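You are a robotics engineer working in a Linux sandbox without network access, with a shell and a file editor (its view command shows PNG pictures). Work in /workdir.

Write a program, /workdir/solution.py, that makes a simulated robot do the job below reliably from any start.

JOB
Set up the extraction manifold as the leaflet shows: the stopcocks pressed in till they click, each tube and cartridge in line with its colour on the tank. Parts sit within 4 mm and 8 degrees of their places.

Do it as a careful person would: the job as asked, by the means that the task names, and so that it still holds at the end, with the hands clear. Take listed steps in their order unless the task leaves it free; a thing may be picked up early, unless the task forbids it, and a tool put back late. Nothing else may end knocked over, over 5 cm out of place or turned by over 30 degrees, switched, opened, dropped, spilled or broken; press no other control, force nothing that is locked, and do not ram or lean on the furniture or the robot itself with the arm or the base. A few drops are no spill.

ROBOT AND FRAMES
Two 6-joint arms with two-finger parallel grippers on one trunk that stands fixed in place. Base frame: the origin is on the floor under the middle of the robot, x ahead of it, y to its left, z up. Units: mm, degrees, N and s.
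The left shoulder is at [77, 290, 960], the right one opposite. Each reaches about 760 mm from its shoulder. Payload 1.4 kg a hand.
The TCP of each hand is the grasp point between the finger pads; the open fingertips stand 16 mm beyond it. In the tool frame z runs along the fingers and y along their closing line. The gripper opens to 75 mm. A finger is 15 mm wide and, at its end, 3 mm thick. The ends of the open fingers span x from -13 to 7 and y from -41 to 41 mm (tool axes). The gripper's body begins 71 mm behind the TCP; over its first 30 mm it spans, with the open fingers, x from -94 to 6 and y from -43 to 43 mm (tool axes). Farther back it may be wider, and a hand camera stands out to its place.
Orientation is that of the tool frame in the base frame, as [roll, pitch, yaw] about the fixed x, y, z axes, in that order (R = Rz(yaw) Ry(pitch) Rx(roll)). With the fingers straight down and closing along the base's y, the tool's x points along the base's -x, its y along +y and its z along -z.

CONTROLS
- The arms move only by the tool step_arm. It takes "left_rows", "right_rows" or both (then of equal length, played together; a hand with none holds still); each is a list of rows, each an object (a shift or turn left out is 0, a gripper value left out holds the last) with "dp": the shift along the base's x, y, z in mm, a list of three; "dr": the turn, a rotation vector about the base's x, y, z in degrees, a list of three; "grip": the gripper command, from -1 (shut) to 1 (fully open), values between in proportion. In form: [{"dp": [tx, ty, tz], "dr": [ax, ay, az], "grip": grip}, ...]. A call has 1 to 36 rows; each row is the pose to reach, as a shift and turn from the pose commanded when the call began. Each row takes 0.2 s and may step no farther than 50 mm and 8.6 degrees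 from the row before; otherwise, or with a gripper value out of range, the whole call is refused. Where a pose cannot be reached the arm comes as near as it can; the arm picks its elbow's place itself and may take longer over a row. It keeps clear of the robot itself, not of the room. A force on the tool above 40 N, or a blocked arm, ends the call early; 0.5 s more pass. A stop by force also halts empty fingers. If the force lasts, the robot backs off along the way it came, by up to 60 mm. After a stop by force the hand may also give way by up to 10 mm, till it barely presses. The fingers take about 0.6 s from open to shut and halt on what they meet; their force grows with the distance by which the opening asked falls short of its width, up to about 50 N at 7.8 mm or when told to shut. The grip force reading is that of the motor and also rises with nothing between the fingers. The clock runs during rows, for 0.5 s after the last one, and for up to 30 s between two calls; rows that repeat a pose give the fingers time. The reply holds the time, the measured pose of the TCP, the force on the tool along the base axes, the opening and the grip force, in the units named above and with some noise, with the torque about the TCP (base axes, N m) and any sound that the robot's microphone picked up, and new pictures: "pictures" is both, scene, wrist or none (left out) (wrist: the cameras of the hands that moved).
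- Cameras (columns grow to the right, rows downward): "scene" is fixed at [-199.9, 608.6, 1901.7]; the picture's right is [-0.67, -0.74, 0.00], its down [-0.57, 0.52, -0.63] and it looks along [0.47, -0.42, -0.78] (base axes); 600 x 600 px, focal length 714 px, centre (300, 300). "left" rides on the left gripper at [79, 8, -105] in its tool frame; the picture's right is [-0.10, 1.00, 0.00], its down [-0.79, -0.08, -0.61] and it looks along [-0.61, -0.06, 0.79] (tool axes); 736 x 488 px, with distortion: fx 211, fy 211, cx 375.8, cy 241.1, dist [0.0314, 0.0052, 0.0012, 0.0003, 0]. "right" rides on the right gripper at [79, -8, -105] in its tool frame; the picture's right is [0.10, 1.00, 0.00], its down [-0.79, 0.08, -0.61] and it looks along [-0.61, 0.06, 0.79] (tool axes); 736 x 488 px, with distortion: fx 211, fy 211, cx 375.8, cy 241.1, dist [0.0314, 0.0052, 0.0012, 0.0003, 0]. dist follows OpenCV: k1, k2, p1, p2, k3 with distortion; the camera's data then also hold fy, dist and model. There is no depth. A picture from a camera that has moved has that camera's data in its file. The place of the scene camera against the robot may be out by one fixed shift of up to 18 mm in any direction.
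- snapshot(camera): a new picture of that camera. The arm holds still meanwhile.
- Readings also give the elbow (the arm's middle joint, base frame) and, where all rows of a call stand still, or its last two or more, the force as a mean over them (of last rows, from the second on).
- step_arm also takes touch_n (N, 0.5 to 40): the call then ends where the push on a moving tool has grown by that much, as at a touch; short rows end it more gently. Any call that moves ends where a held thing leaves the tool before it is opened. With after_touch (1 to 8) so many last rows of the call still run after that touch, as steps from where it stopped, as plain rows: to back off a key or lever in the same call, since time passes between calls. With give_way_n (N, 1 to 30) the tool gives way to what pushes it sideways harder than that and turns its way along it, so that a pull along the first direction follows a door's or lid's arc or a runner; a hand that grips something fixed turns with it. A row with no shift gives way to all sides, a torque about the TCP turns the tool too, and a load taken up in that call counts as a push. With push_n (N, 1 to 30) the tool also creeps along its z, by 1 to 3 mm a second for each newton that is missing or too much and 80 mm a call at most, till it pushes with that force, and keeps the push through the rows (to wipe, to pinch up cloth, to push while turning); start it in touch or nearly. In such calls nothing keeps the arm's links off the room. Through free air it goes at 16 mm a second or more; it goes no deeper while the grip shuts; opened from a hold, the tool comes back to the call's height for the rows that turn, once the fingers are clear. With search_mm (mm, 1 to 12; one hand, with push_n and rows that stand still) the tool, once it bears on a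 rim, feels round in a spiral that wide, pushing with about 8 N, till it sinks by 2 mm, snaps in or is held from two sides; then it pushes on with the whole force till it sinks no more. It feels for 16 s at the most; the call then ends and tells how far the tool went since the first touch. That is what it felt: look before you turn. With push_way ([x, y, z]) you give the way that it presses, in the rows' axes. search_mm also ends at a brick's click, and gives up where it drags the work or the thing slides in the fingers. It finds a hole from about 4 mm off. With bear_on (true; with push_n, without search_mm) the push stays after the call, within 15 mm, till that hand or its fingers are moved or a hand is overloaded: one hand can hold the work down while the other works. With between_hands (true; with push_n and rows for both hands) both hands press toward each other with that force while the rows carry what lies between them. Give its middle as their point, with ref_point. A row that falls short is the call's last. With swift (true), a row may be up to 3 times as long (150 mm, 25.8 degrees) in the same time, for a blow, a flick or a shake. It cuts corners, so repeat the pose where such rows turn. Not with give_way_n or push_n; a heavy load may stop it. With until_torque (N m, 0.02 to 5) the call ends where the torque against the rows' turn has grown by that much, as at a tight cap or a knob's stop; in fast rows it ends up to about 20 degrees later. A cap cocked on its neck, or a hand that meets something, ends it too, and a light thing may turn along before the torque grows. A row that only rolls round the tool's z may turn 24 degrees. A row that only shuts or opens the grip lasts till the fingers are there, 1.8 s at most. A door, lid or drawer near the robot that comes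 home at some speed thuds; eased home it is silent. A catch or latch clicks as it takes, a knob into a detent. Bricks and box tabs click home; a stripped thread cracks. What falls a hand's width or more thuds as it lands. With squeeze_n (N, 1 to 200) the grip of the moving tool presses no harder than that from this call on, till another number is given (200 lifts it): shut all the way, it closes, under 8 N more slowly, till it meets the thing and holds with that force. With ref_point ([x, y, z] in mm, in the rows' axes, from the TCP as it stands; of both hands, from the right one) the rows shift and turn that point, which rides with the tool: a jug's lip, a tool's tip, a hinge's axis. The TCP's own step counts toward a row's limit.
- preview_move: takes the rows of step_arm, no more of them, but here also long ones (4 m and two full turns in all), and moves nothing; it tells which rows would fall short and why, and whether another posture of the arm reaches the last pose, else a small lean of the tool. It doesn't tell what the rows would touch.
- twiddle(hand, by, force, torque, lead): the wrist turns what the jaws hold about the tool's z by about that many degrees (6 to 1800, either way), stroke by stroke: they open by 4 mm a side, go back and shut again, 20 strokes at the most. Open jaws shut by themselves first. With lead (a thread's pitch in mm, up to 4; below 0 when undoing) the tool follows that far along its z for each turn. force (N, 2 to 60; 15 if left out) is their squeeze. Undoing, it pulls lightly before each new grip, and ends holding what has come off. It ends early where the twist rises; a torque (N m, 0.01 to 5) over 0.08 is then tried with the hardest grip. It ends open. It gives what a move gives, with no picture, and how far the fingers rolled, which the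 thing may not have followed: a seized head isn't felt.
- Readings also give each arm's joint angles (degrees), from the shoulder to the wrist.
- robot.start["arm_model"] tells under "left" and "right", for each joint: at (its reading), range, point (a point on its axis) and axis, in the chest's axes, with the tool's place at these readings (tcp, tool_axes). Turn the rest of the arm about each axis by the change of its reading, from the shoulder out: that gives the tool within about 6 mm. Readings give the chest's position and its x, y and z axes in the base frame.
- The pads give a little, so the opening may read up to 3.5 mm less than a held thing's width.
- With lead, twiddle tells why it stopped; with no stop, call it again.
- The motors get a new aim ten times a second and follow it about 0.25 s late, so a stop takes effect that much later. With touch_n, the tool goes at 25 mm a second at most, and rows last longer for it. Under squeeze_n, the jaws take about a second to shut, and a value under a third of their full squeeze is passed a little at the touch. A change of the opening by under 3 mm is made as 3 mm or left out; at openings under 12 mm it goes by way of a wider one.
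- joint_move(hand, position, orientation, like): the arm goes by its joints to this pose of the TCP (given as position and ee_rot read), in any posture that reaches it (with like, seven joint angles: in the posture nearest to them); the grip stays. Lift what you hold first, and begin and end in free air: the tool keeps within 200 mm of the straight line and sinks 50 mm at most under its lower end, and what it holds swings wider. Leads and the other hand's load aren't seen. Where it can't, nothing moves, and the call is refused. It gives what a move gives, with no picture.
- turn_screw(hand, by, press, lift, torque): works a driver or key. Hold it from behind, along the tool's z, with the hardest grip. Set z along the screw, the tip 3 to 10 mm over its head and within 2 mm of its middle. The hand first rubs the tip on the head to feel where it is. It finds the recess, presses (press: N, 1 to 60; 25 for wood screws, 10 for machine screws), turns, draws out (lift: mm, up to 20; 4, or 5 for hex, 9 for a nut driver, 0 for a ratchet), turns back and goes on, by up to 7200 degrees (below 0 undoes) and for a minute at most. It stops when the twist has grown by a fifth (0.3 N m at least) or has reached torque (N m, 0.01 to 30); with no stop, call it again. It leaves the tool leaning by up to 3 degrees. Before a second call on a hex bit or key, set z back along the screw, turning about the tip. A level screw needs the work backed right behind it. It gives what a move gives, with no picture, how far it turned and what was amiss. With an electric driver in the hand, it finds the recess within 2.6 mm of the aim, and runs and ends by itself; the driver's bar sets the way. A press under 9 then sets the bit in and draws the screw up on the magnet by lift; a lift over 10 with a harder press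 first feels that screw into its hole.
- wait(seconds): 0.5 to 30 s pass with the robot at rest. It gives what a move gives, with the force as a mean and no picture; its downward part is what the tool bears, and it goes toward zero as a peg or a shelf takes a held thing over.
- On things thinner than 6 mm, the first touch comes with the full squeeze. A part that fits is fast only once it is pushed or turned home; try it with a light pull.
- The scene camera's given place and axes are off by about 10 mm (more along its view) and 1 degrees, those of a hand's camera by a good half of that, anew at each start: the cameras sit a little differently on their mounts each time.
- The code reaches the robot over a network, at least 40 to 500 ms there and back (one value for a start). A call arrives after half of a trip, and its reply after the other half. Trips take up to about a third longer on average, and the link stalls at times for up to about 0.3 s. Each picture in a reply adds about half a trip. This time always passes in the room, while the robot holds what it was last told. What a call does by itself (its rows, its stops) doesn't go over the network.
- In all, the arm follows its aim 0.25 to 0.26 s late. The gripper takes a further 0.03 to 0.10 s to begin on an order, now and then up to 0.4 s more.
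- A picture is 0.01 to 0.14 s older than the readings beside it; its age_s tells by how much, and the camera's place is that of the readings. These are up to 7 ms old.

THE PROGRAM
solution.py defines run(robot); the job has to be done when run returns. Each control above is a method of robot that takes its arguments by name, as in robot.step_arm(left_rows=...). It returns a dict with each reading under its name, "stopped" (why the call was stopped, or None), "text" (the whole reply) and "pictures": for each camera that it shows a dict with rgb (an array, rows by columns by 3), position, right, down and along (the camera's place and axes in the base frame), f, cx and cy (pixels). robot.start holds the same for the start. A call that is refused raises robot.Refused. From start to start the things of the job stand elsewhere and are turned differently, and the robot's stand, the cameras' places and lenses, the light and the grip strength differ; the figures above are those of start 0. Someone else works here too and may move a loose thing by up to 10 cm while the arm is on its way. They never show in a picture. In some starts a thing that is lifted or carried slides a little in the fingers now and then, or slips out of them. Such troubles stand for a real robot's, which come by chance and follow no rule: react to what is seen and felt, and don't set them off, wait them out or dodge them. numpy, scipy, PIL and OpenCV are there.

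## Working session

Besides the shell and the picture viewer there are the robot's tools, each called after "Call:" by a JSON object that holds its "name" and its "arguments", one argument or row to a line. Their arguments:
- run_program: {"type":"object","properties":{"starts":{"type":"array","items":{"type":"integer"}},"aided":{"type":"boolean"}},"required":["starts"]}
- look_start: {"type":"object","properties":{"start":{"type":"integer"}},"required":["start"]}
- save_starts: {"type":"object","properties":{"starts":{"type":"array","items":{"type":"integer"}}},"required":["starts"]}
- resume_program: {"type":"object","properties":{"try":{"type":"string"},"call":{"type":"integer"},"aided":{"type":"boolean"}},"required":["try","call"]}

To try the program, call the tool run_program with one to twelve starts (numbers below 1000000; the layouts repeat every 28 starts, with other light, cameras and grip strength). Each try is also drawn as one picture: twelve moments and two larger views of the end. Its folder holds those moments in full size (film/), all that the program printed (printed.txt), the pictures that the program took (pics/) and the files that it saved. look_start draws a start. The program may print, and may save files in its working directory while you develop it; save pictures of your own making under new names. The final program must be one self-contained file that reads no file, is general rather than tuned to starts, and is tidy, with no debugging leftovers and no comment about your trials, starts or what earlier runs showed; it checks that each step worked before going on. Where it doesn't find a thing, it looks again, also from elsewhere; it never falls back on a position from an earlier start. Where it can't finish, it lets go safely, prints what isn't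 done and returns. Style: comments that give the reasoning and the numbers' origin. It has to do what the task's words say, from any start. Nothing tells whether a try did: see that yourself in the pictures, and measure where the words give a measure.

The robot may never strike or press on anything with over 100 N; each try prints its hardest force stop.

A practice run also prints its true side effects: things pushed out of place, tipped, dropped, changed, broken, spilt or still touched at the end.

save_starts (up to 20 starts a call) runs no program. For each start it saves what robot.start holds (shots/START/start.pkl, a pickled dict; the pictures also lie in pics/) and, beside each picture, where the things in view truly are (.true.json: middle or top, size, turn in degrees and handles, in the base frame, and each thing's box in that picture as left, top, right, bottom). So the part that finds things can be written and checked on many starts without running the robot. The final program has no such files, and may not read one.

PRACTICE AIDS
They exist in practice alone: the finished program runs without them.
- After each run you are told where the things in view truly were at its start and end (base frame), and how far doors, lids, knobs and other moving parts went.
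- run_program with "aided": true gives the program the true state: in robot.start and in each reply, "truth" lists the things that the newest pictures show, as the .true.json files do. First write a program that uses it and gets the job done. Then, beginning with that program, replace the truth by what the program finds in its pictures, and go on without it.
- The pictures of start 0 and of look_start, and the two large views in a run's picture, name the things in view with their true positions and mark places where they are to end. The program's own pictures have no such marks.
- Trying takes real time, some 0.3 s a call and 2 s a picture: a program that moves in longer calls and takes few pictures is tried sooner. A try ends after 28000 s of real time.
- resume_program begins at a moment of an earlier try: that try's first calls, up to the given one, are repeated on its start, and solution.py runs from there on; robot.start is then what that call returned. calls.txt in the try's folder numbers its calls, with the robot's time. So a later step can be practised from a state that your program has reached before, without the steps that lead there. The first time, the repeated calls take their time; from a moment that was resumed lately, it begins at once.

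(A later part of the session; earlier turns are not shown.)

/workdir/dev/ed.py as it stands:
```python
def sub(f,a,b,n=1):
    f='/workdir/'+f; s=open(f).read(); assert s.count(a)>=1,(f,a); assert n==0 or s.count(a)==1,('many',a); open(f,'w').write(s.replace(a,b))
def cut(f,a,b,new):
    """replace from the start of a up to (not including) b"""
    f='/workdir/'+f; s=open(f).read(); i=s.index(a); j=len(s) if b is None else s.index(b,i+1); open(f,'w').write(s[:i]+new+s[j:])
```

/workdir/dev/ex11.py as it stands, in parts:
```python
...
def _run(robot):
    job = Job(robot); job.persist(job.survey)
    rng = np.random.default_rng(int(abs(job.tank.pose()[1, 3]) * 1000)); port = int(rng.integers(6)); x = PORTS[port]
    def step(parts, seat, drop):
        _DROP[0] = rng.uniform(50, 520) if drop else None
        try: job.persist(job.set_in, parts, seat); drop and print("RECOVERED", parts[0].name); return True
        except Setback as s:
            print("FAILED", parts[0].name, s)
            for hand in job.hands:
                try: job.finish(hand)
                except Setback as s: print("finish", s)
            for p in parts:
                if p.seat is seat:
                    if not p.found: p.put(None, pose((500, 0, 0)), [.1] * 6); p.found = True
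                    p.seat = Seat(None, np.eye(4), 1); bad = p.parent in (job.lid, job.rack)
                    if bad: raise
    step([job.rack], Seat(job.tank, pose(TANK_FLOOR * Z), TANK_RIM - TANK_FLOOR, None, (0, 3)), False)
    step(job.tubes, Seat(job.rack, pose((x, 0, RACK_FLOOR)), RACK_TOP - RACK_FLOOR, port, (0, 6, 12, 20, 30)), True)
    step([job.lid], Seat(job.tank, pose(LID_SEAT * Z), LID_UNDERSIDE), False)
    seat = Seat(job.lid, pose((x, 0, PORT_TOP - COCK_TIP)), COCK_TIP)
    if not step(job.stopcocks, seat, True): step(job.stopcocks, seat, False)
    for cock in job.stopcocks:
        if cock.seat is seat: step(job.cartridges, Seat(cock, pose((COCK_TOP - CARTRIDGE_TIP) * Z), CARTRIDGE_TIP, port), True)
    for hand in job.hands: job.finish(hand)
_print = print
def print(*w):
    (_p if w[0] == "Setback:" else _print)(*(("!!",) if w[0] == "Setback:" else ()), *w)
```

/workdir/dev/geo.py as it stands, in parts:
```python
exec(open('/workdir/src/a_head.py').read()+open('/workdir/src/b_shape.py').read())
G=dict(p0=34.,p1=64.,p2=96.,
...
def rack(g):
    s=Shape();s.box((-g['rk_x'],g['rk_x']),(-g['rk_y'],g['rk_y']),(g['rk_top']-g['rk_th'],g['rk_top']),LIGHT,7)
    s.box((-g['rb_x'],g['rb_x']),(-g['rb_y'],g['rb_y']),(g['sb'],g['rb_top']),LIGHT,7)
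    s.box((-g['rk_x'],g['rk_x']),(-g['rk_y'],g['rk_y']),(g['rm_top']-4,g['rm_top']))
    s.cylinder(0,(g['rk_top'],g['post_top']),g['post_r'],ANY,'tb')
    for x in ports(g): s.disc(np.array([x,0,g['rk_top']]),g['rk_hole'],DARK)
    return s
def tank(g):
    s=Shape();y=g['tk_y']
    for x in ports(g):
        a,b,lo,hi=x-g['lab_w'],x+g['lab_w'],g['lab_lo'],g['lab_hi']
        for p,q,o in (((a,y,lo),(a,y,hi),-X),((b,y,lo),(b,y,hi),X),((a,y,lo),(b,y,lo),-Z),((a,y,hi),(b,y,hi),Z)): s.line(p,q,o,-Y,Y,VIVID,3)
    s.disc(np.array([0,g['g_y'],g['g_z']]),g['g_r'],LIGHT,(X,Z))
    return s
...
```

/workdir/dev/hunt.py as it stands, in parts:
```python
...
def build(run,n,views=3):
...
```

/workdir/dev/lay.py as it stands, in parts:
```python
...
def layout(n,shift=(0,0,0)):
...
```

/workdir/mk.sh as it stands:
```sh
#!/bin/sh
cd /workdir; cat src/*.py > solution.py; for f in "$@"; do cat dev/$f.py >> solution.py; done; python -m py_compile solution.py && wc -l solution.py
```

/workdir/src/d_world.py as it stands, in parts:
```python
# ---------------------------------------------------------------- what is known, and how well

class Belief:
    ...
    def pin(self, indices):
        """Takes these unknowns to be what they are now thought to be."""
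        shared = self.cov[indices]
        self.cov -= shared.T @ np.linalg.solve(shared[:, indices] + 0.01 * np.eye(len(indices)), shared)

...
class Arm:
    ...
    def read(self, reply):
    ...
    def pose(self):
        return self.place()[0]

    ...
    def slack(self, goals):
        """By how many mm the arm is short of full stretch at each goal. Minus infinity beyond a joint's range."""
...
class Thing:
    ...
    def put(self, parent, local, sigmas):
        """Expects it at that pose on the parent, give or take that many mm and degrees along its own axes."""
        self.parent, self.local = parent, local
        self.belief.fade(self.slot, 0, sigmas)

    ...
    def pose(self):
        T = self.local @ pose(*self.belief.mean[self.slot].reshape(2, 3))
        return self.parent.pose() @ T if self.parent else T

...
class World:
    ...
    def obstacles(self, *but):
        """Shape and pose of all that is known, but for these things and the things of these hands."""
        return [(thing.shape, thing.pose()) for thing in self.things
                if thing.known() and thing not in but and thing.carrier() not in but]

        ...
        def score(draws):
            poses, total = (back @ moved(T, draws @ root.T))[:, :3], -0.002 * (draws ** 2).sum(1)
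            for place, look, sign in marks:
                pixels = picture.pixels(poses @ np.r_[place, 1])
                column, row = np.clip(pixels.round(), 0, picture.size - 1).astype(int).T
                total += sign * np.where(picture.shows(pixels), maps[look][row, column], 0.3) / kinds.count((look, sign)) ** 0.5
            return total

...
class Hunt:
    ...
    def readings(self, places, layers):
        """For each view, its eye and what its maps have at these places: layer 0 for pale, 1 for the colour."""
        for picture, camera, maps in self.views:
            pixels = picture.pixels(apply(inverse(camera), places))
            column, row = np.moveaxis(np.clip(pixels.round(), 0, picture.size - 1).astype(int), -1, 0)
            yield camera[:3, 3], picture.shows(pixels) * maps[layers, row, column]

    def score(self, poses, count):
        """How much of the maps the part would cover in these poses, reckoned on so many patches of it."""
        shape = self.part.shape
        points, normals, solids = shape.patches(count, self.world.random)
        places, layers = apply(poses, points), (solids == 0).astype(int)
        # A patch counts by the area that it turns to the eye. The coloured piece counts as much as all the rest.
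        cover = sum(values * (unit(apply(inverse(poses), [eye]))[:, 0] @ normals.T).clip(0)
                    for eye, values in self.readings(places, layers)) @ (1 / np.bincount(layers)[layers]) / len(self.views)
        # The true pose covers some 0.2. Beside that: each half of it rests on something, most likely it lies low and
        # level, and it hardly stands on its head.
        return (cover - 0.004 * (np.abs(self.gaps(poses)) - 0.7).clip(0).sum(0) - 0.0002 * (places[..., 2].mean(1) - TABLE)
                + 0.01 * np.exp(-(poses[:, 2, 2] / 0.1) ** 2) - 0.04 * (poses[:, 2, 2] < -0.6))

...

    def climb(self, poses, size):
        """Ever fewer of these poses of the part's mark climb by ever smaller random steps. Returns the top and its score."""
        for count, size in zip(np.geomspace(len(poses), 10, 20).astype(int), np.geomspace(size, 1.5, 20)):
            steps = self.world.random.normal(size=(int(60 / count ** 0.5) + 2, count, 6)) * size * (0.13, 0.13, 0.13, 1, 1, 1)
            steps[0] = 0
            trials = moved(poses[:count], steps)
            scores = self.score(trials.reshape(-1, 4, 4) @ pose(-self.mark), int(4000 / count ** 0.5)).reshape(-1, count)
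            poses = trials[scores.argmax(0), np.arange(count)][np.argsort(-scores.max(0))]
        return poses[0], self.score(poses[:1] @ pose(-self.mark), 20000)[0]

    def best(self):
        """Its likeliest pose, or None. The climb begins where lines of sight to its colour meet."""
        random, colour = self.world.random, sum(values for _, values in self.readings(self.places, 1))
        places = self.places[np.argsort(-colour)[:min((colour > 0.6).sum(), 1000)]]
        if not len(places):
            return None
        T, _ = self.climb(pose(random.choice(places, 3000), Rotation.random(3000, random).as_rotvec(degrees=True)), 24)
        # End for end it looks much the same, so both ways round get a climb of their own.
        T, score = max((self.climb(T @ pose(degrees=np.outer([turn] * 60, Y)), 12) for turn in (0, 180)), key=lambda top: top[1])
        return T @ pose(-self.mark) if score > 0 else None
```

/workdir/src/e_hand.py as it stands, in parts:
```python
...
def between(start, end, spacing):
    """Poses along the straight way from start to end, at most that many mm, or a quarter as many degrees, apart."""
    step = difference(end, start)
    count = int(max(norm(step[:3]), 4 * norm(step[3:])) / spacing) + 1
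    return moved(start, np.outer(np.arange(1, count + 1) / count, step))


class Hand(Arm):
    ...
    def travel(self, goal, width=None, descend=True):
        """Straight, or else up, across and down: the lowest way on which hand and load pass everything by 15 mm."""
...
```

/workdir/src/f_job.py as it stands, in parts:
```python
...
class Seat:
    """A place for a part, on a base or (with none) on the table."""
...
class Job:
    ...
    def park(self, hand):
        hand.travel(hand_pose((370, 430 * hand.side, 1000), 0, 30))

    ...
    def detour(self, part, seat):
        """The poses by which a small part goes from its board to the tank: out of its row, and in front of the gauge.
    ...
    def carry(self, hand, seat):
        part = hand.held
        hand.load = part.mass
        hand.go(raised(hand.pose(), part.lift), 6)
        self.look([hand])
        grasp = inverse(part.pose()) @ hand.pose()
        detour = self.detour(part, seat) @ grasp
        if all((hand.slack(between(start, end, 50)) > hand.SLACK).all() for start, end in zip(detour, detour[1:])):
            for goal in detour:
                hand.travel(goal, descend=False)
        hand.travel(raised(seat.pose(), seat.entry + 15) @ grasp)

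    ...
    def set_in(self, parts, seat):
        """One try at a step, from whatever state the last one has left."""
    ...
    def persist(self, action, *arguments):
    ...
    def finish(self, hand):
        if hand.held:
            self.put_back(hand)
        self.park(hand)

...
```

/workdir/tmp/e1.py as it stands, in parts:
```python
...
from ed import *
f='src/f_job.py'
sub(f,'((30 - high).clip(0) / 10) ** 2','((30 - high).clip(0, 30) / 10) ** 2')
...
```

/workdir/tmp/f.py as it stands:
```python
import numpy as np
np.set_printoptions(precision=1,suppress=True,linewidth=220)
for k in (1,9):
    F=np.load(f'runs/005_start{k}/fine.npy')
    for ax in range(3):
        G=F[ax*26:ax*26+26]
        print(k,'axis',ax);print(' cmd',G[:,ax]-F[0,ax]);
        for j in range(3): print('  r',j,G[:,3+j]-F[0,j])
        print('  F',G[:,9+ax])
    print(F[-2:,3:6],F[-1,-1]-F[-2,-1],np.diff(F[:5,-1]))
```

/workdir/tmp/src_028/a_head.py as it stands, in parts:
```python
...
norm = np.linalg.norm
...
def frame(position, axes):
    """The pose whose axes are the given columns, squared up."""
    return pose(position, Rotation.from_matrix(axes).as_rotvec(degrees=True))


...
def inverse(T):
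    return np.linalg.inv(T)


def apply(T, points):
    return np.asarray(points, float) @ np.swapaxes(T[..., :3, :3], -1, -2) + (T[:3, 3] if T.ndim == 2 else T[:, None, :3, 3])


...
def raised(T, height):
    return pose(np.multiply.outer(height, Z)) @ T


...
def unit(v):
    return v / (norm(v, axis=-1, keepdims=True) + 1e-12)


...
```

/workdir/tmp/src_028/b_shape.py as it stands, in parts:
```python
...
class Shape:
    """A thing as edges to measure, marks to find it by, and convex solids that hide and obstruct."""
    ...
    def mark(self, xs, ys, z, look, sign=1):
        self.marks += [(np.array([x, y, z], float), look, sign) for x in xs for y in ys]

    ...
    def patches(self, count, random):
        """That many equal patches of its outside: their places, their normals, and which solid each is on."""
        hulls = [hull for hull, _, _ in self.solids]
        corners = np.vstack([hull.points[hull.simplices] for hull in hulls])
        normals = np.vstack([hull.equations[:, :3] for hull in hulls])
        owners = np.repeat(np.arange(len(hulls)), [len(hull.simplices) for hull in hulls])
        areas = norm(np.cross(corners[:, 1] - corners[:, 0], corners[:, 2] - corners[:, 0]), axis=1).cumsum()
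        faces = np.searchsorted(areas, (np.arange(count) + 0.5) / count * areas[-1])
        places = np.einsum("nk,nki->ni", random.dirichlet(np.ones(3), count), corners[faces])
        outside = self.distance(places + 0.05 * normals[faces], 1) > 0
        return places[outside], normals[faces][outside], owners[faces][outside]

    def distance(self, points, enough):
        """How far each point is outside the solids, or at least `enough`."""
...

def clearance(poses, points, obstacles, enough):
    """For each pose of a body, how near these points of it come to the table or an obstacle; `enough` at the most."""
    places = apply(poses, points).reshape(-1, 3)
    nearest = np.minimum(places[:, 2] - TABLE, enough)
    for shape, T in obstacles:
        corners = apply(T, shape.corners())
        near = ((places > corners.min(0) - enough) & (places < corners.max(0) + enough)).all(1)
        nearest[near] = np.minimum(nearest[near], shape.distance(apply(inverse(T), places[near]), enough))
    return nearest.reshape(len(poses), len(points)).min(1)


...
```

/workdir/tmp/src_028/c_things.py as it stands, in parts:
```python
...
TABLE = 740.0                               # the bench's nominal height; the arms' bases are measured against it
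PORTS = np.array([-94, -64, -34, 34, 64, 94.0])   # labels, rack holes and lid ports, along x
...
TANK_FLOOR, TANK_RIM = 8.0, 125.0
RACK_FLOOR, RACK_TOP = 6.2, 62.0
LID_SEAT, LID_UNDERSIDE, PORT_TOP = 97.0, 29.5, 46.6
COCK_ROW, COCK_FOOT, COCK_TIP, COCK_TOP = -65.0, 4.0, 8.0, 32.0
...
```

View /workdir/tmp/s0.png

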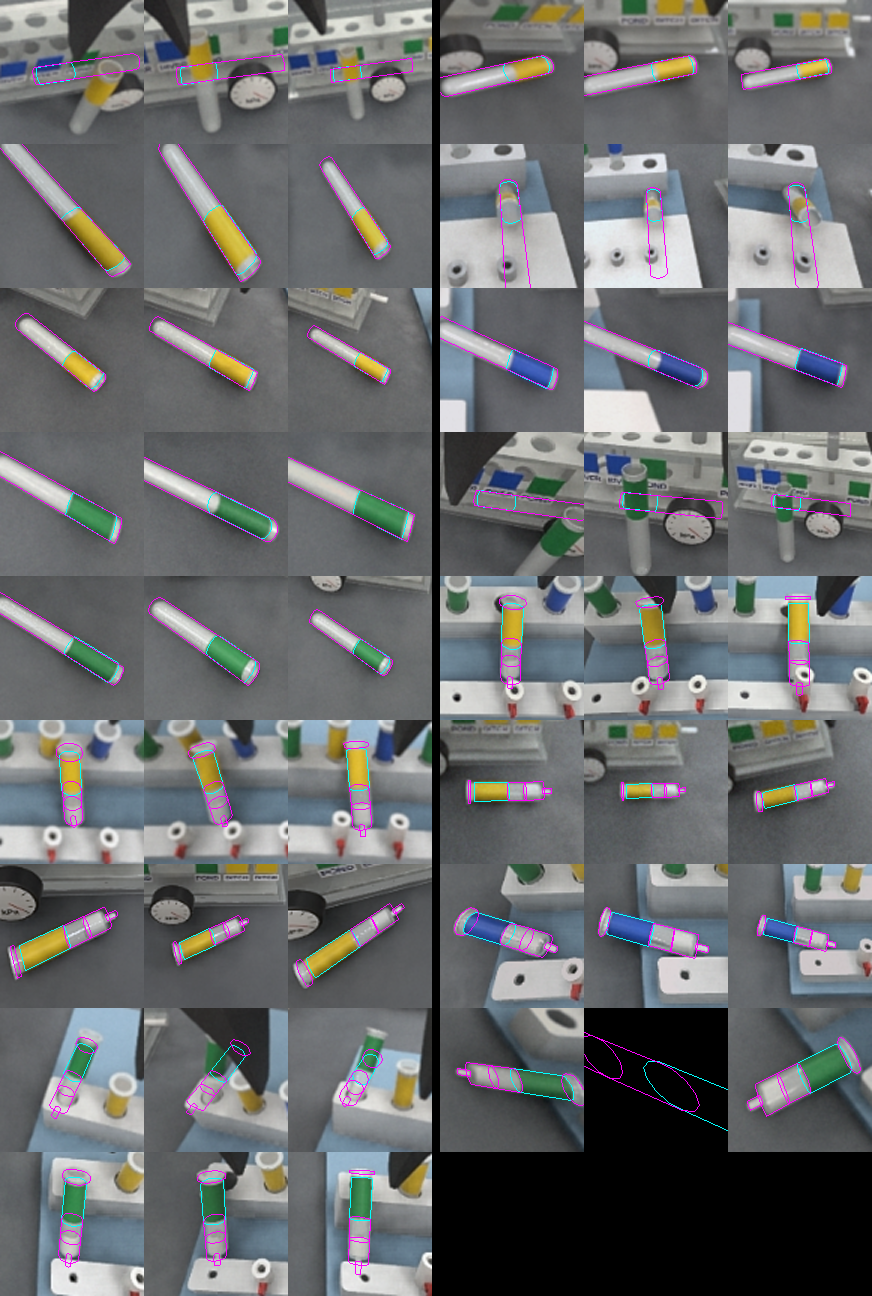

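View /workdir/tmp/s1.png

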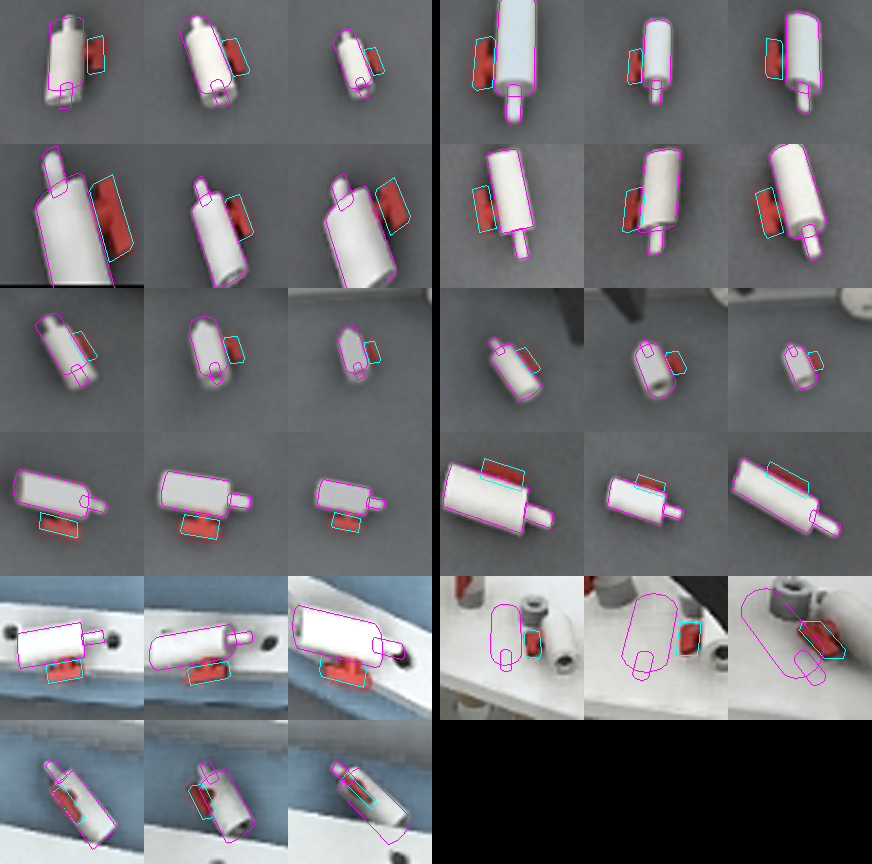

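```bash
cd /workdir/dev; export OMP_NUM_THREADS=1 OPENBLAS_NUM_THREADS=1; cat > t55.py <<'E'
from hunt import *
TR={'025_start10:214':((429.6,-65,746.4),(-0.96,-0.27,0),(-0.26,0.94,0.3)),'025_start12:264':((362.2,22.8,745.8),(0.99,-0.1,0),(-0.09,-0.92,0.39)),'025_start13:253':((372.2,-26,746.2),(-0.84,-0.54,0),(-0.51,0.79,0.34)),
'025_start14:267':((336,-207.8,747),(0.96,0.27,0),(0.27,-0.9,0.35)),'025_start15:383':((496.8,104.5,745.4),(-0.98,-0.2,0),(-0.19,0.94,0.29)),'025_start15:434':((483.2,89.6,745.2),(-0.93,-0.37,0),(-0.35,0.89,0.31)),
'025_start9:270':((406,64.9,745.5),(0.44,0.9,0),(-0.85,0.41,0.34)),'028_start208:622':((407.4,-183.9,754.1),(-0.77,-0.64,0),(0.39,-0.44,-0.81))}
_p=Shape.patches
def variant(v):
    def patches(s,count,random):
        p,n,o=_p(s,count,random); keep=np.ones(len(p),bool)
        if v>=1: keep=(np.abs(n[:,2])<.5)|(o==0)
        if v==2: 
            t=o==2; return [np.concatenate([a[keep]]+[a[t&keep]]*1) for a in (p,n,o)]
        return p[keep],n[keep],o[keep]
    Shape.patches=patches
for a,(p,z,y) in TR.items():
    run,n=a.split(':'); job,h,part,out=build(run,int(n)); T=frame(p,np.transpose([np.cross(y,z),y,z]))@pose(h.mark); res=[]
    for v in (0,1,2):
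        variant(v); r=[h.climb(T@pose(degrees=np.outer([t]*20,Y)),6) for t in (0,180)]
        res.append('%.3f/%.3f'%(r[0][1],r[1][1]))
    variant(1); r=[h.climb(T@pose(degrees=np.outer([t]*20,Y)),6) for t in (0,180)]; vs=h.views; per=[]
    for v in vs:
        h.views=[v]; s=[h.score(x[0][None]@pose(-h.mark),20000)[0] for x in r]; per.append('%.3f(%d)'%(s[0]-s[1],np.degrees(np.arccos(unit(v[1][:3,3]-T[:3,3])@T[:3,2]))))
    print(a,*res,'|',*per,flush=True)
E
python t55.py
```

```text
025_start10:214 0.191/0.189 0.215/0.193 0.212/0.189 | 0.009(72) 0.029(59) 0.026(58)
025_start12:264 0.230/0.197 0.255/0.218 0.250/0.220 | 0.042(113) 0.032(116) 0.040(113)
025_start13:253 0.210/0.198 0.230/0.203 0.229/0.198 | 0.021(78) 0.032(72) 0.038(70)
025_start14:267 0.225/0.196 0.246/0.212 0.243/0.215 | 0.030(92) 0.034(100) 0.038(114)
025_start15:383 0.138/0.139 0.163/0.145 0.163/0.140 | 0.014(73) 0.023(48) 0.021(50)
025_start15:434 0.125/0.128 0.153/0.137 0.152/0.131 | 0.020(69) 0.014(44) 0.014(46)
025_start9:270 0.171/0.139 0.189/0.157 0.186/0.158 | 0.036(91) 0.028(95) 0.031(82)
028_start208:622 0.069/0.061 0.078/0.050 0.072/0.054 | 0.030(87) 0.032(68) 0.013(70)
```

```bash
cd /workdir/dev; export OMP_NUM_THREADS=1 OPENBLAS_NUM_THREADS=1; PYTHONPATH=. python - <<'E'
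from ed import *
sub('src/b_shape.py','''        """That many equal patches of its outside: their places, their normals, and which solid each is on."""''','''        """Up to that many equal patches of its sides: their places, their normals, and which solid each is on.

        Its ends are left out, for they are hollow or in the shade."""''')
sub('src/b_shape.py','''        outside = self.distance(places + 0.05 * normals[faces], 1) > 0
        return places[outside], normals[faces][outside], owners[faces][outside]
''','''        outside = (self.distance(places + 0.05 * normals[faces], 1) > 0) & (np.abs(normals[faces, 2]) < 0.5)
        return places[outside], normals[faces][outside], owners[faces][outside]
''')
cut('src/d_world.py','''        # The true pose covers some 0.2.''','''    def climb''','''        # The true pose covers some 0.2. Beside that: it rests on something, most likely it lies low and level, and it
        # hardly stands on its head.
        return (cover - 0.004 * self.unrest(poses) - 0.0002 * (places[..., 2].mean(1) - TABLE)
                + 0.01 * np.exp(-(poses[:, 2, 2] / 0.1) ** 2) - 0.04 * (poses[:, 2, 2] < -0.6))

    def unrest(self, poses):
        """By how many mm the part's two halves hang in the air or stick in something. Upright, it needs only its foot."""
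        corners, radius = self.part.shape.corners(), self.part.shape.flanks[0, 3]
        body = corners[norm(corners[:, :2], axis=1) > radius - 1, 2]
        spine = np.outer(np.linspace(body.min() + radius, body.max() - radius, 8), Z)
        lower, upper = (np.abs(clearance(poses, half, self.world.obstacles(), radius + 10) - radius) - 0.7
                        for half in np.split(spine, 2))
        return lower.clip(0) + upper.clip(0) * (5 * norm(poses[:, :2, 2], axis=1)).clip(max=1)

''')
E
python hunt.py $(cat sc_cases) | cut -c1-120;  python hunt.py 025_start10:99 025_start13:90 025_start9:91 025_start9:116 025_start10:358 025_start11:272 025_start8:435 025_start9:400
```

```text
025_start10:214 stopcock [428.5 -65.3 746.5] [-0.96 -0.27  0.01] [-0.26  0.94  0.23] score 0.224 4s
025_start12:264 stopcock [362.   22.8 745.2] [ 1.   -0.09  0.02] [-0.09 -0.92  0.38] score 0.267 4s
025_start13:253 stopcock [372.  -26.3 745.8] [-0.85 -0.53 -0.01] [-0.5   0.79  0.35] score 0.242 4s
025_start14:267 stopcock [ 335.9 -207.9  746.6] [0.96 0.28 0.01] [ 0.26 -0.89  0.36] score 0.260 4s
025_start15:383 stopcock [495.6 105.  745.7] [-0.97 -0.24  0.01] [-0.22  0.92  0.33] score 0.169 4s
025_start15:434 stopcock [481.9  88.7 746.2] [-0.93 -0.37 -0.02] [-0.35  0.89  0.3 ] score 0.157 4s
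025_start15:461 stopcock [426.2  64.  745.3] [0.31 0.95 0.01] [ 0.91 -0.3   0.28] score 0.286 4s
025_start9:270 stopcock [406.9  64.6 745.5] [ 0.42  0.91 -0.  ] [-0.86  0.4   0.32] score 0.198 4s
028_start205:701 stopcock [ 376.1 -375.9  766.6] [-0.22  0.97  0.02] [0.77 0.16 0.62] score 0.141 4s
028_start205:845 stopcock [500.1 -54.  881.2] [0.96 0.27 0.  ] [ 0.26 -0.92  0.3 ] score 0.073 5s
028_start205:868 stopcock [ 503.3 -318.5  887.3] [ 0. -0.  1.] [ 0.95  0.31 -0.  ] score 0.002 4s
028_start208:622 stopcock [ 406.7 -183.6  754.1] [-0.74 -0.67  0.  ] [ 0.38 -0.43 -0.82] score 0.089 5s
025_start10:99 tube [505.    8.1 761.9] [-0.07  1.    0.  ] [-0.14 -0.01 -0.99] score 0.031 4s
025_start13:90 tube [421.1 262.6 768.7] [ 1.   -0.04  0.  ] [ 0.01  0.12 -0.99] score 0.001 4s
025_start9:91 tube [543.6  29.9 744.6] [0.16 0.99 0.  ] [-0.2   0.03 -0.98] score 0.044 4s
025_start9:116 None
025_start10:358 cartridge [ 427.5 -229.5  757.7] [0.77 0.08 0.63] [ 0.19 -0.98 -0.1 ] score 0.107 4s
025_start11:272 cartridge [ 406.5 -225.5  752.8] [0.66 0.17 0.73] [ 0.22 -0.97  0.02] score 0.085 4s
025_start8:435 cartridge [ 437.5 -151.6  791.8] [ 0.97 -0.26  0.01] [0.09 0.39 0.92] score 0.063 4s
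025_start9:400 cartridge [ 381.  -175.8  752.6] [0.68 0.04 0.73] [ 0.14 -0.99 -0.07] score 0.120 4s
```

View /workdir/tmp/s0.png

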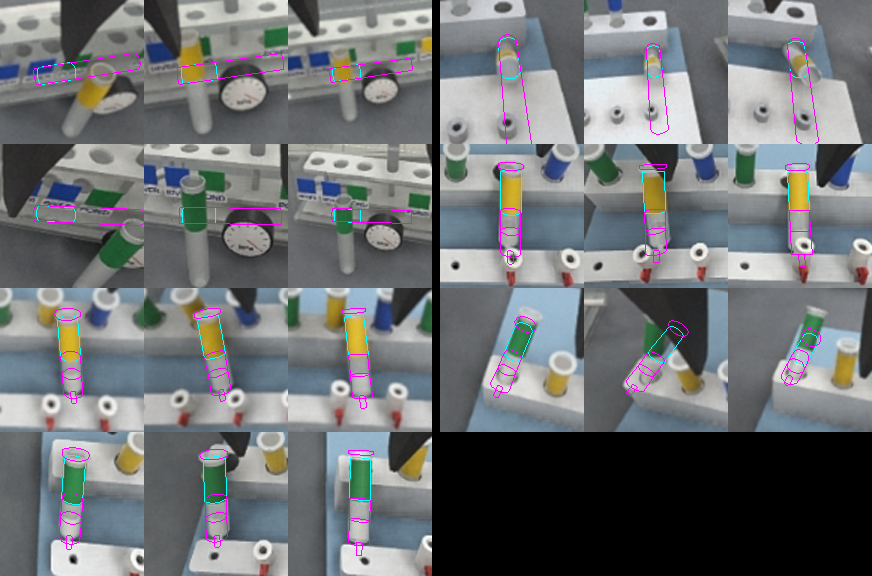

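```bash
cd /workdir/dev; export OMP_NUM_THREADS=1 OPENBLAS_NUM_THREADS=1; PYTHONPATH=. python - <<'E'
from ed import *
cut('src/b_shape.py','def clearance(poses','# ------','''def distances(poses, points, obstacles, enough):
    """For each pose of a body, how near each of these points comes to the table or an obstacle; `enough` at the most."""
    places = apply(poses, points).reshape(-1, 3)
    nearest = np.minimum(places[:, 2] - TABLE, enough)
    for shape, T in obstacles:
        corners = apply(T, shape.corners())
        near = ((places > corners.min(0) - enough) & (places < corners.max(0) + enough)).all(1)
        nearest[near] = np.minimum(nearest[near], shape.distance(apply(inverse(T), places[near]), enough))
    return nearest.reshape(len(poses), len(points))


def clearance(poses, points, obstacles, enough):
    return distances(poses, points, obstacles, enough).min(1)


''')
cut('src/d_world.py','''        corners, radius = self.part.shape.corners()''','''        return lower.clip(0)''','''        # It is taken as a row of balls along its axis.
        spine = np.outer(np.linspace(2, self.part.shape.corners()[:, 2].max() - 6, 12), Z)
        gaps = distances(poses, spine, self.world.obstacles(), 18) + self.part.shape.distance(spine, 1)
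        lower, upper = (np.abs(half.min(1)) - 0.7 for half in np.split(gaps, 2, axis=1))
''')
sub('src/d_world.py','if score > 0 else None','if score > 0.01 else None')
E
python hunt.py 025_start10:358 025_start11:272 025_start8:435 025_start9:400 025_start10:214 025_start15:383 028_start208:622 028_start205:701
cat > t56.py <<'E'
from hunt import *
for a,p in (('025_start9:116',(482.3,115.6,740)),('025_start9:91',(482.3,115.6,740)),('025_start10:99',(447,35,740))):
    run,n=a.split(':'); job,h,part,out=build(run,int(n))
    T,s=h.climb(pose(np.array(p)+np.random.normal(size=(200,3))*(8,8,0)+h.mark),5); T=T@pose(-h.mark); print(a,T[:3,3],T[:3,2],s,h.unrest(T[None]),[v for _,v in h.readings(apply(T,h.mark[None]),1)])
E
python t56.py
```

```text
025_start10:358 cartridge [ 436.8 -228.3  749.3] [0.59 0.06 0.8 ] [-0.14  0.99  0.03] score 0.105 4s
025_start11:272 cartridge [ 414.7 -225.   748.2] [0.5  0.16 0.85] [ 0.15 -0.98  0.1 ] score 0.087 4s
025_start8:435 cartridge [ 435.3 -151.9  790.1] [ 0.97 -0.24  0.03] [0.24 0.97 0.06] score 0.060 4s
025_start9:400 cartridge [ 388.9 -175.8  748.3] [0.53 0.04 0.85] [ 0.18 -0.98 -0.07] score 0.121 4s
025_start10:214 stopcock [428.4 -65.  746. ] [-0.95 -0.31 -0.01] [-0.3   0.92  0.24] score 0.222 4s
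025_start15:383 stopcock [495.6 105.1 745.9] [-0.97 -0.23 -0.02] [-0.23  0.93  0.29] score 0.170 4s
028_start208:622 stopcock [ 407.1 -184.1  752.9] [-0.75 -0.66  0.03] [ 0.38 -0.47 -0.79] score 0.088 4s
028_start205:701 stopcock [ 375.2 -377.1  765.7] [-0.12  0.99  0.02] [0.81 0.09 0.57] score 0.138 4s
025_start9:116 [478.82 115.32 739.38] [0. 0. 1.] -0.0040537267446139474 [0.07] [array([0.49], dtype=float32), array([0.45], dtype=float32), array([0.2], dtype=float32)]
025_start9:91 [480.18 115.72 739.48] [-0. -0.  1.] -0.027394630616559817 [0.15] [array([0.], dtype=float32), array([0.43], dtype=float32), array([0.51], dtype=float32)]
025_start10:99 [455.07  38.23 741.78] [-0.05  0.27  0.96] -0.03970835424947223 [0.11] [array([0.], dtype=float32), array([0.], dtype=float32), array([0.], dtype=float32)]
```

```bash
cd /workdir/dev; export OMP_NUM_THREADS=1 OPENBLAS_NUM_THREADS=1; PYTHONPATH=. python - <<'E'
from ed import *
sub('src/d_world.py','''        T, score = max((self.climb(T @ pose(degrees=np.outer([turn] * 60, Y)), 12) for turn in (0, 180)), key=lambda top: top[1])
        return T @ pose(-self.mark) if score > 0.01 else None
''','''        tops = [self.climb(T @ pose(degrees=np.outer([turn] * 60, Y)), 12) for turn in (0, 180)]
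        return max(tops, key=lambda top: top[1])[0] @ pose(-self.mark)
''')
E
cat lay.py | head -30; (python t41.py 0 9 13 v > ../tmp/a.txt &  python t41.py 12 5 20 v > ../tmp/b.txt; wait); grep -h '^s' ../tmp/a.txt ../tmp/b.txt | sed 's/, /,/g; s/  */ /g' | cut -c1-230
```

```text
from offl import *
from offl import _Fake
def truth(n):
    seen={}
    for cam in ('scene','left','right'):
        for t in json.load(open('/workdir/shots/%d/pics/000_%s.true.json'%(n,cam)))['things']: seen[(t['name'],tuple(t['centre']))]=t
    return list(seen.values())
def layout(n,shift=(0,0,0)):
    start=pickle.load(open('/workdir/shots/%d/start.pkl'%n,'rb')); job=Job(_Fake(start)); T=truth(n)
    by=lambda name:[t for t in T if name in t['name']]
    def put(th,xy,z,yaw,off=(0,0)):
        th.put(None,pose(shift)@pose((xy[0],xy[1],z),yaw*Z)@pose((*off,0)),[.1]*6); th.found=True
    t=by('tank')[0]; put(job.tank,t['centre'],TABLE,t['yaw'],(-11,12.5))
    t=by('rack')[0]; put(job.rack,t['centre'],TABLE+MAT,t['yaw'])
    t=by('lid')[0]; put(job.lid,t['centre'],TABLE+MAT,t['yaw'])
    cols={}
    for name,board,parts in (('tube',job.tube_board,job.tubes),('cartridge',job.cartridge_board,job.cartridges)):
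        ts=by(name)
        if len(ts)!=6: print('only',len(ts),name,n)
        c=np.array([t['centre'] for t in ts]); put(board,(c.max(0)+c.min(0))/2,TABLE,ts[0]['yaw'])
        cols[name]=[int(np.argmin([norm(p.pose()[:2,3]-np.array(t['centre'][:2])) for p in parts])) for t in ts]
    return job,cols
if __name__=='__main__':
    for n in range(28):
        job,cols=layout(n); print(n,*[(t.pose()[:2,3].round().astype(int).tolist(),int(round(heading_of(t.pose()[:3,0])))) for t in (job.tank,job.rack,job.lid,job.tube_board,job.cartridge_board)],cols)
sL39/159 r40 [[385,-175,779],[341,-180,779],[335,-130,779],[430,128,779],[430,128,899],[529,144,899]] [ 17. 9. 66. -2. 82. -12.] [ 63. 56. 125. 32. 106. 24.]
sR39/171 r40 [[390,-215,779],[345,-219,779],[335,-130,779],[435,98,779],[435,98,911],[534,114,911],[534,114,899]] [ 5. 2. 57. -37. 67. -21.] [ 49. 48. 164. 24. 97. 6.]
sR183/183 r40 [[394,-254,779],[394,-254,923],[538,84,923],[538,84,899]] [ 4. -19. 58. -41. 81. -8.] [ 43. 46. 158. 28. 108. 16.]
sR39/159 r40 [[398,-294,779],[353,-299,779],[335,-130,779],[450,2,779],[450,2,899],[549,17,899]] [ -8. -0. 60. -17. 69. -28.] [ 39. 44. 156. 35. 97. 8.]
sR39/159 r40 [[402,-334,779],[357,-339,779],[335,-130,779],[455,-28,779],[455,-28,899],[554,-12,899]] [-12. -1. 61. -19. 78. -14.] [ 39. 43. 158. 37. 111. 27.]
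sR39/171 r36 [[406,-374,779],[362,-378,779],[335,-130,779],[460,-58,779],[460,-58,911],[558,-42,911],[558,-42,899]] [-22. 0. 55. -8. 69. -32.] [ 35. 44. 152. 45. 101. 16.]
sL39/159 r40 [[361,-177,779],[316,-179,779],[314,-129,779],[486,176,779],[486,176,899],[581,143,899]] [ 11. 20. 58. 1. 69. -32.] [ 66. 55. 118. 48. 111. 33.]
sR183/183 r40 [[362,-217,779],[362,-217,923],[571,115,923],[571,115,899]] [ -1. -25. 57. -56. 54. -25.] [ 43. 51. 165. 14. 109. 12.]
sR183/183 r40 [[364,-257,779],[364,-257,923],[561,86,923],[561,86,899]] [ -5. -26. 53. -46. 60. -24.] [ 43. 50. 164. 26. 116. 20.]
sR159/159 r40 [[365,-297,779],[365,-297,899],[539,22,899]] [ -8. -19. 61. -26. 69. -22.] [ 40. 44. 158. 35. 116. 29.]
sR39/171 r33 [[367,-337,779],[322,-339,779],[314,-129,779],[435,26,779],[435,26,911],[530,-6,911],[530,-6,899]] [-19. -5. 56. -8. 63. -46.] [ 45. 44. 157. 47. 109. 29.]
sR39/171 r40 [[368,-377,779],[323,-379,779],[314,-129,779],[425,-2,779],[425,-2,911],[520,-35,911],[520,-35,899]] [-25. -3. 56. -0. 65. -53.] [ 42. 42. 152. 52. 105. 28.]
sL39/159 r40 [[366,-198,779],[322,-207,779],[312,-158,779],[407,135,779],[407,135,899],[506,151,899]] [ 15. 4. 62. -3. 75. -22.] [ 66. 58. 130. 33. 106. 23.]
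sR171/171 r40 [[374,-237,779],[374,-237,911],[511,121,911],[511,121,899]] [ 2. -20. 61. -36. 67. -20.] [ 46. 45. 159. 24. 103. 11.]
sR183/183 r40 [[383,-276,779],[383,-276,923],[515,91,923],[515,91,899]] [ -4. -21. 63. -38. 70. -17.] [ 45. 43. 159. 27. 110. 17.]
sR39/159 r40 [[391,-315,779],[347,-324,779],[312,-158,779],[427,9,779],[427,9,899],[526,24,899]] [-14. -5. 65. -17. 68. -29.] [ 44. 41. 161. 34. 106. 20.]
sR39/171 r35 [[399,-354,779],[355,-364,779],[312,-158,779],[432,-21,779],[432,-21,911],[531,-5,911],[531,-5,899]] [-20. -3. 58. -8. 67. -37.] [ 40. 43. 156. 45. 102. 17.]
sR39/159 r37 [[408,-393,779],[364,-403,779],[312,-158,779],[437,-51,779],[437,-51,899],[535,-35,899]] [-26. -3. 64. -8. 69. -32.] [ 37. 41. 156. 42. 106. 24.]
sL39/159 r40 [[373,-162,779],[328,-160,779],[331,-110,779],[460,169,779],[460,169,899],[560,169,899]] [ 13. 15. 64. 8. 82. -15.] [ 62. 56. 116. 46. 104. 26.]
sL39/159 r40 [[371,-202,779],[326,-200,779],[331,-110,779],[460,139,779],[460,139,899],[561,139,899]] [17. 10. 60. -9. 88. -2.] [ 68. 60. 125. 28. 117. 37.]
sR183/183 r40 [[362,-362,779],[362,-362,923],[560,109,923],[560,109,899]] [-27. -23. 51. -41. 55. -29.] [ 43. 51. 162. 24. 109. 14.]
sR39/159 r40 MISS8 [[369,-242,779],[324,-240,779],[331,-110,779],[460,41,779],[460,41,899],[560,41,899]] [ 4. -6. 60. -28. 74. -17.] [ 43. 46. 165. 28. 99. 9.]
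sR159/159 r40 [[367,-282,779],[367,-282,899],[560,11,899]] [ -2. -21. 67. -30. 76. -14.] [ 34. 42. 159. 26. 100. 10.]
sR39/171 r40 [[364,-322,779],[320,-320,779],[331,-110,779],[461,-19,779],[461,-19,911],[560,-19,911],[561,-19,899]] [ -9. -9. 58. -21. 80. -12.] [ 43. 44. 164. 40. 112. 29.]
sL51/159 r40 [[400,-154,779],[356,-150,779],[360,-100,779],[360,-100,791],[404,111,791],[404,111,899],[502,133,899]] [20. 9. 63. 8. 86. -6.] [ 58. 57. 122. 38. 96. 11.]
sR39/171 r40 [[393,-233,779],[349,-229,779],[360,-100,779],[411,81,779],[411,81,911],[508,104,911],[508,104,899]] [ 10. -1. 58. -30. 86. -4.] [ 50. 45. 162. 31. 107. 18.]
sR39/171 r40 [[390,-273,779],[345,-269,779],[360,-100,779],[418,52,779],[418,52,911],[515,75,911],[515,75,899]] [ 4. -3. 63. -31. 90. -0.] [ 49. 43. 164. 30. 116. 29.]
sR39/159 r35 [[397,-194,779],[352,-190,779],[360,-100,779],[433,-14,779],[433,-14,899],[530,8,899]] [ 18. 4. 59. -10. 90. 0.] [ 38. 44. 148. 42. 103. 19.]
sR39/171 r34 [[387,-313,779],[342,-309,779],[360,-100,779],[440,-43,779],[440,-43,911],[537,-21,911],[537,-21,899]] [ -4. -2. 60. -11. 85. -7.] [ 39. 41. 155. 43. 109. 29.]
sR39/159 r36 [[383,-353,779],[338,-349,779],[360,-100,779],[446,-73,779],[446,-73,899],[544,-50,899]] [-12. -2. 66. -11. 86. -5.] [ 41. 40. 155. 40. 115. 40.]
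sL39/159 r40 [[387,-162,779],[343,-156,779],[349,-107,779],[514,181,779],[514,181,899],[605,140,899]] [ 9. 21. 59. -7. 68. -28.] [ 63. 52. 119. 40. 112. 29.]
sL39/159 r40 [[382,-202,779],[338,-196,779],[349,-107,779],[502,153,779],[502,153,899],[593,112,899]] [ 14. 19. 61. -6. 71. -24.] [ 66. 60. 118. 38. 114. 32.]
sL39/159 r40 [[377,-241,779],[333,-236,779],[349,-107,779],[489,126,779],[489,126,899],[581,85,899]] [ 16. 13. 60. -26. 69. -19.] [ 70. 63. 128. 16. 122. 31.]
sR39/159 r35 MISS3 [[373,-281,779],[328,-275,779],[349,-107,779],[462,64,779],[462,64,899],[553,23,899]] [ -4. -6. 60. -27. 71. -20.] [ 49. 46. 165. 34. 119. 33.]
sR39/171 r40 [[368,-321,779],[323,-315,779],[349,-107,779],[450,36,779],[450,36,911],[541,-5,911],[541,-5,899]] [-13. -6. 60. -17. 67. -29.] [ 46. 43. 161. 41. 115. 33.]
sR39/171 r40 [[363,-360,779],[318,-355,779],[349,-107,779],[437,9,779],[437,9,911],[529,-32,911],[529,-32,899]] [-22. -4. 62. -8. 66. -39.] [ 44. 40. 156. 45. 111. 32.]
```

```bash
cd /workdir/dev; export OMP_NUM_THREADS=1 OPENBLAS_NUM_THREADS=1; PYTHONPATH=. python - <<'E'
from ed import *
cut('src/f_job.py','''        detour = self.detour(part, seat) @ grasp
''','''        hand.travel(raised(seat.pose(), seat.entry + 15) @ grasp)''','''        # Near its shoulder the elbow may not fold far enough, unless the fingers point more steeply on the way.
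        for lean in (0, 15, 30):
            way = self.detour(part, seat) @ grasp @ pose(degrees=lean * Y)
            if all((hand.slack(between(start, end, 30)) > hand.SLACK).all() for start, end in zip(way, way[1:])):
                for goal in way:
                    hand.travel(goal, descend=False)
                break
''')
E
cat > t57.py <<'E'
import t41
from t41 import *
def sim(n):
    job,cols=layout(n); OUT.clear()
    for h in job.hands: job.park(h)
    job.rack.put(job.tank,pose(TANK_FLOOR*Z),[.1]*6); job.lid.put(job.tank,pose(LID_SEAT*Z),[.1]*6)
    for t,x in zip(job.tubes,PORTS): t.put(job.rack,pose((x,0,RACK_FLOOR)),[.1]*6)
    for x in PORTS: job.set_in(job.stopcocks,Seat(job.lid,pose((x,0,PORT_TOP-COCK_TIP)),COCK_TIP))
    print('%2d'%n,'|'.join(OUT),flush=True)
for n in sys.argv[1:]: sim(int(n))
E
(python t57.py 0 1 2 3 4 5 6 7 8 9 10 11 12 13 > ../tmp/a.txt &  python t57.py 14 15 16 17 18 19 20 21 22 23 24 25 26 27 > ../tmp/b.txt; wait); cat ../tmp/a.txt ../tmp/b.txt | sed 's/ r40//g'
```

```text
Still running in the background as job /tmp/bash_jobs.1000/c399447cffd8 (pid 12806).
```

```bash
cd /workdir/dev; python - <<'E'
s=open('ex11.py').read()
i=s.index("    step([job.rack]"); j=s.index("    for hand in job.hands: job.finish(hand)\n_print")
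s=s[:i]+'''    job.persist(job.find_lost); job.world.belief.pin(job.tank.slot.start + np.array([0, 1, 5]))
    step([job.lid], Seat(job.tank, pose(LID_SEAT * Z), LID_UNDERSIDE), False)
    for x in PORTS: step(job.stopcocks, Seat(job.lid, pose((x, 0, PORT_TOP - COCK_TIP)), COCK_TIP), True)
'''+s[j:]
s=s.replace("rng.uniform(50, 520)","rng.uniform(70, 330)").replace("bad = p.parent in (job.lid, job.rack)\n                    if bad: raise","p.clicked = True")
open('ex13.py','w').write(s)
E
tail -28 ex13.py
```

```text
    while True:
        try: return action(*arguments)
        except Setback as setback:
            print("Setback:", setback); seen.append(str(setback))
            if seen.count(str(setback)) > 2 or len(seen) > 9: raise
Job.persist = _persist
def _run(robot):
    job = Job(robot); job.persist(job.survey)
    rng = np.random.default_rng(int(abs(job.tank.pose()[1, 3]) * 1000)); port = int(rng.integers(6)); x = PORTS[port]
    def step(parts, seat, drop):
        _DROP[0] = rng.uniform(70, 330) if drop else None
        try: job.persist(job.set_in, parts, seat); drop and print("RECOVERED", parts[0].name); return True
        except Setback as s:
            print("FAILED", parts[0].name, s)
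            for hand in job.hands:
                try: job.finish(hand)
                except Setback as s: print("finish", s)
            for p in parts:
                if p.seat is seat:
                    if not p.found: p.put(None, pose((500, 0, 0)), [.1] * 6); p.found = True
                    p.seat = Seat(None, np.eye(4), 1); p.clicked = True
    job.persist(job.find_lost); job.world.belief.pin(job.tank.slot.start + np.array([0, 1, 5]))
    step([job.lid], Seat(job.tank, pose(LID_SEAT * Z), LID_UNDERSIDE), False)
    for x in PORTS: step(job.stopcocks, Seat(job.lid, pose((x, 0, PORT_TOP - COCK_TIP)), COCK_TIP), True)
    for hand in job.hands: job.finish(hand)
_print = print
def print(*w):
    (_p if w[0] == "Setback:" else _print)(*(("!!",) if w[0] == "Setback:" else ()), *w)
```

```bash
cat /tmp/bash_jobs.1000/c399447cffd8/stdout; cd /workdir; ./mk.sh debug ex13
```

```text
 0 sL39/159|sR39/171|sR39/171|sR39/159|sR39/159|sR39/171 r36
 1 sL51/159|sR39/171|sR39/171|sR39/159|sR39/171 r36|sR39/171 r38
 2 sL39/159|sL39/159|sR39/159|sR39/159|sR39/171|sR39/171
 3 sL51/159|sL39/159|sR39/159|sR39/159|sR39/171|sR39/171
 4 sR39/159 r33|sR39/171 r35|sR39/171|sR39/159 r32|sR39/159|sR39/159
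 5 sL51/159|sR39/171|sR39/171|sR39/159 r35|sR39/171 r34|sR39/159 r36
 6 sL39/159|sL39/159|sR39/159|sR39/159|sR39/171|sR39/171
 7 sL39/159|sR39/159|sR39/159|sR39/159|sR39/171 r39|sR39/159
 8 sL39/159|sR39/159|sR39/171|sR39/159|sR39/171|sR39/171
 9 sL39/159|sR38/159|sR39/159 r38|sR39/159 r35|sR39/171 r33|sR39/171
10 sL39/159|sR39/159|sR39/171|sR39/159|sR39/171|sR39/171 r35
11 sL51/159|sR39/159|sR39/159|sR39/159|sR39/171 r37|sR39/171 r33
12 sL39/159|sL39/159|sR39/159|sR39/159 MISS8|sR39/171|sR39/171
13 sL39/159|sR39/171|sR39/171|sR39/159|sR39/171 r35|sR39/159 r37
14 sL39/159|sL39/159|sR39/159|sR39/159|sR39/171 r35|sR39/171 r35
15 sL39/159|sR39/159|sR39/159|sR39/159|sR39/171|sR39/171 r39
16 sL39/159|sR39/171|sR39/171|sR39/159|sR39/159|sR39/159
17 sL39/159|sL39/159|sR39/159|sR39/159|sR39/171|sR39/171 r35
18 sL39/159|sR39/159|sR39/159|sR39/159 MISS4|sR39/171|sR39/171 r36
19 sL39/159|sR39/171|sR39/171|sR39/159 r36|sR39/171 r39|sR39/171 r35
20 sL39/159|sL39/159|sL39/159|sR39/159 r35 MISS3|sR39/171|sR39/171
21 sR39/159 r33|sR39/171 r26|sR39/171|sR39/159 r33|sR39/171 r34|sR39/159
22 sL39/159|sR39/159|sR39/171|sR39/159|sR39/171 r37|sR39/171 r39
23 sL39/159|sR39/171|sR39/171|sR39/159|sR39/171 r35|sR39/159 r36
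24 sL39/159|sR39/159|sR39/171|sR39/159 r35|sR39/171 r36|sR39/171 r37
25 sL39/159|sR39/159|sR39/171|sR39/159|sR171/171 r35|sR39/171 r36
26 sL39/159|sR39/159|sR39/171|sR39/159|sR39/171|sR39/171 r37
27 sL51/159|sR39/159|sR39/159|sR39/159|sR39/171|sR39/171
1957 solution.py
```

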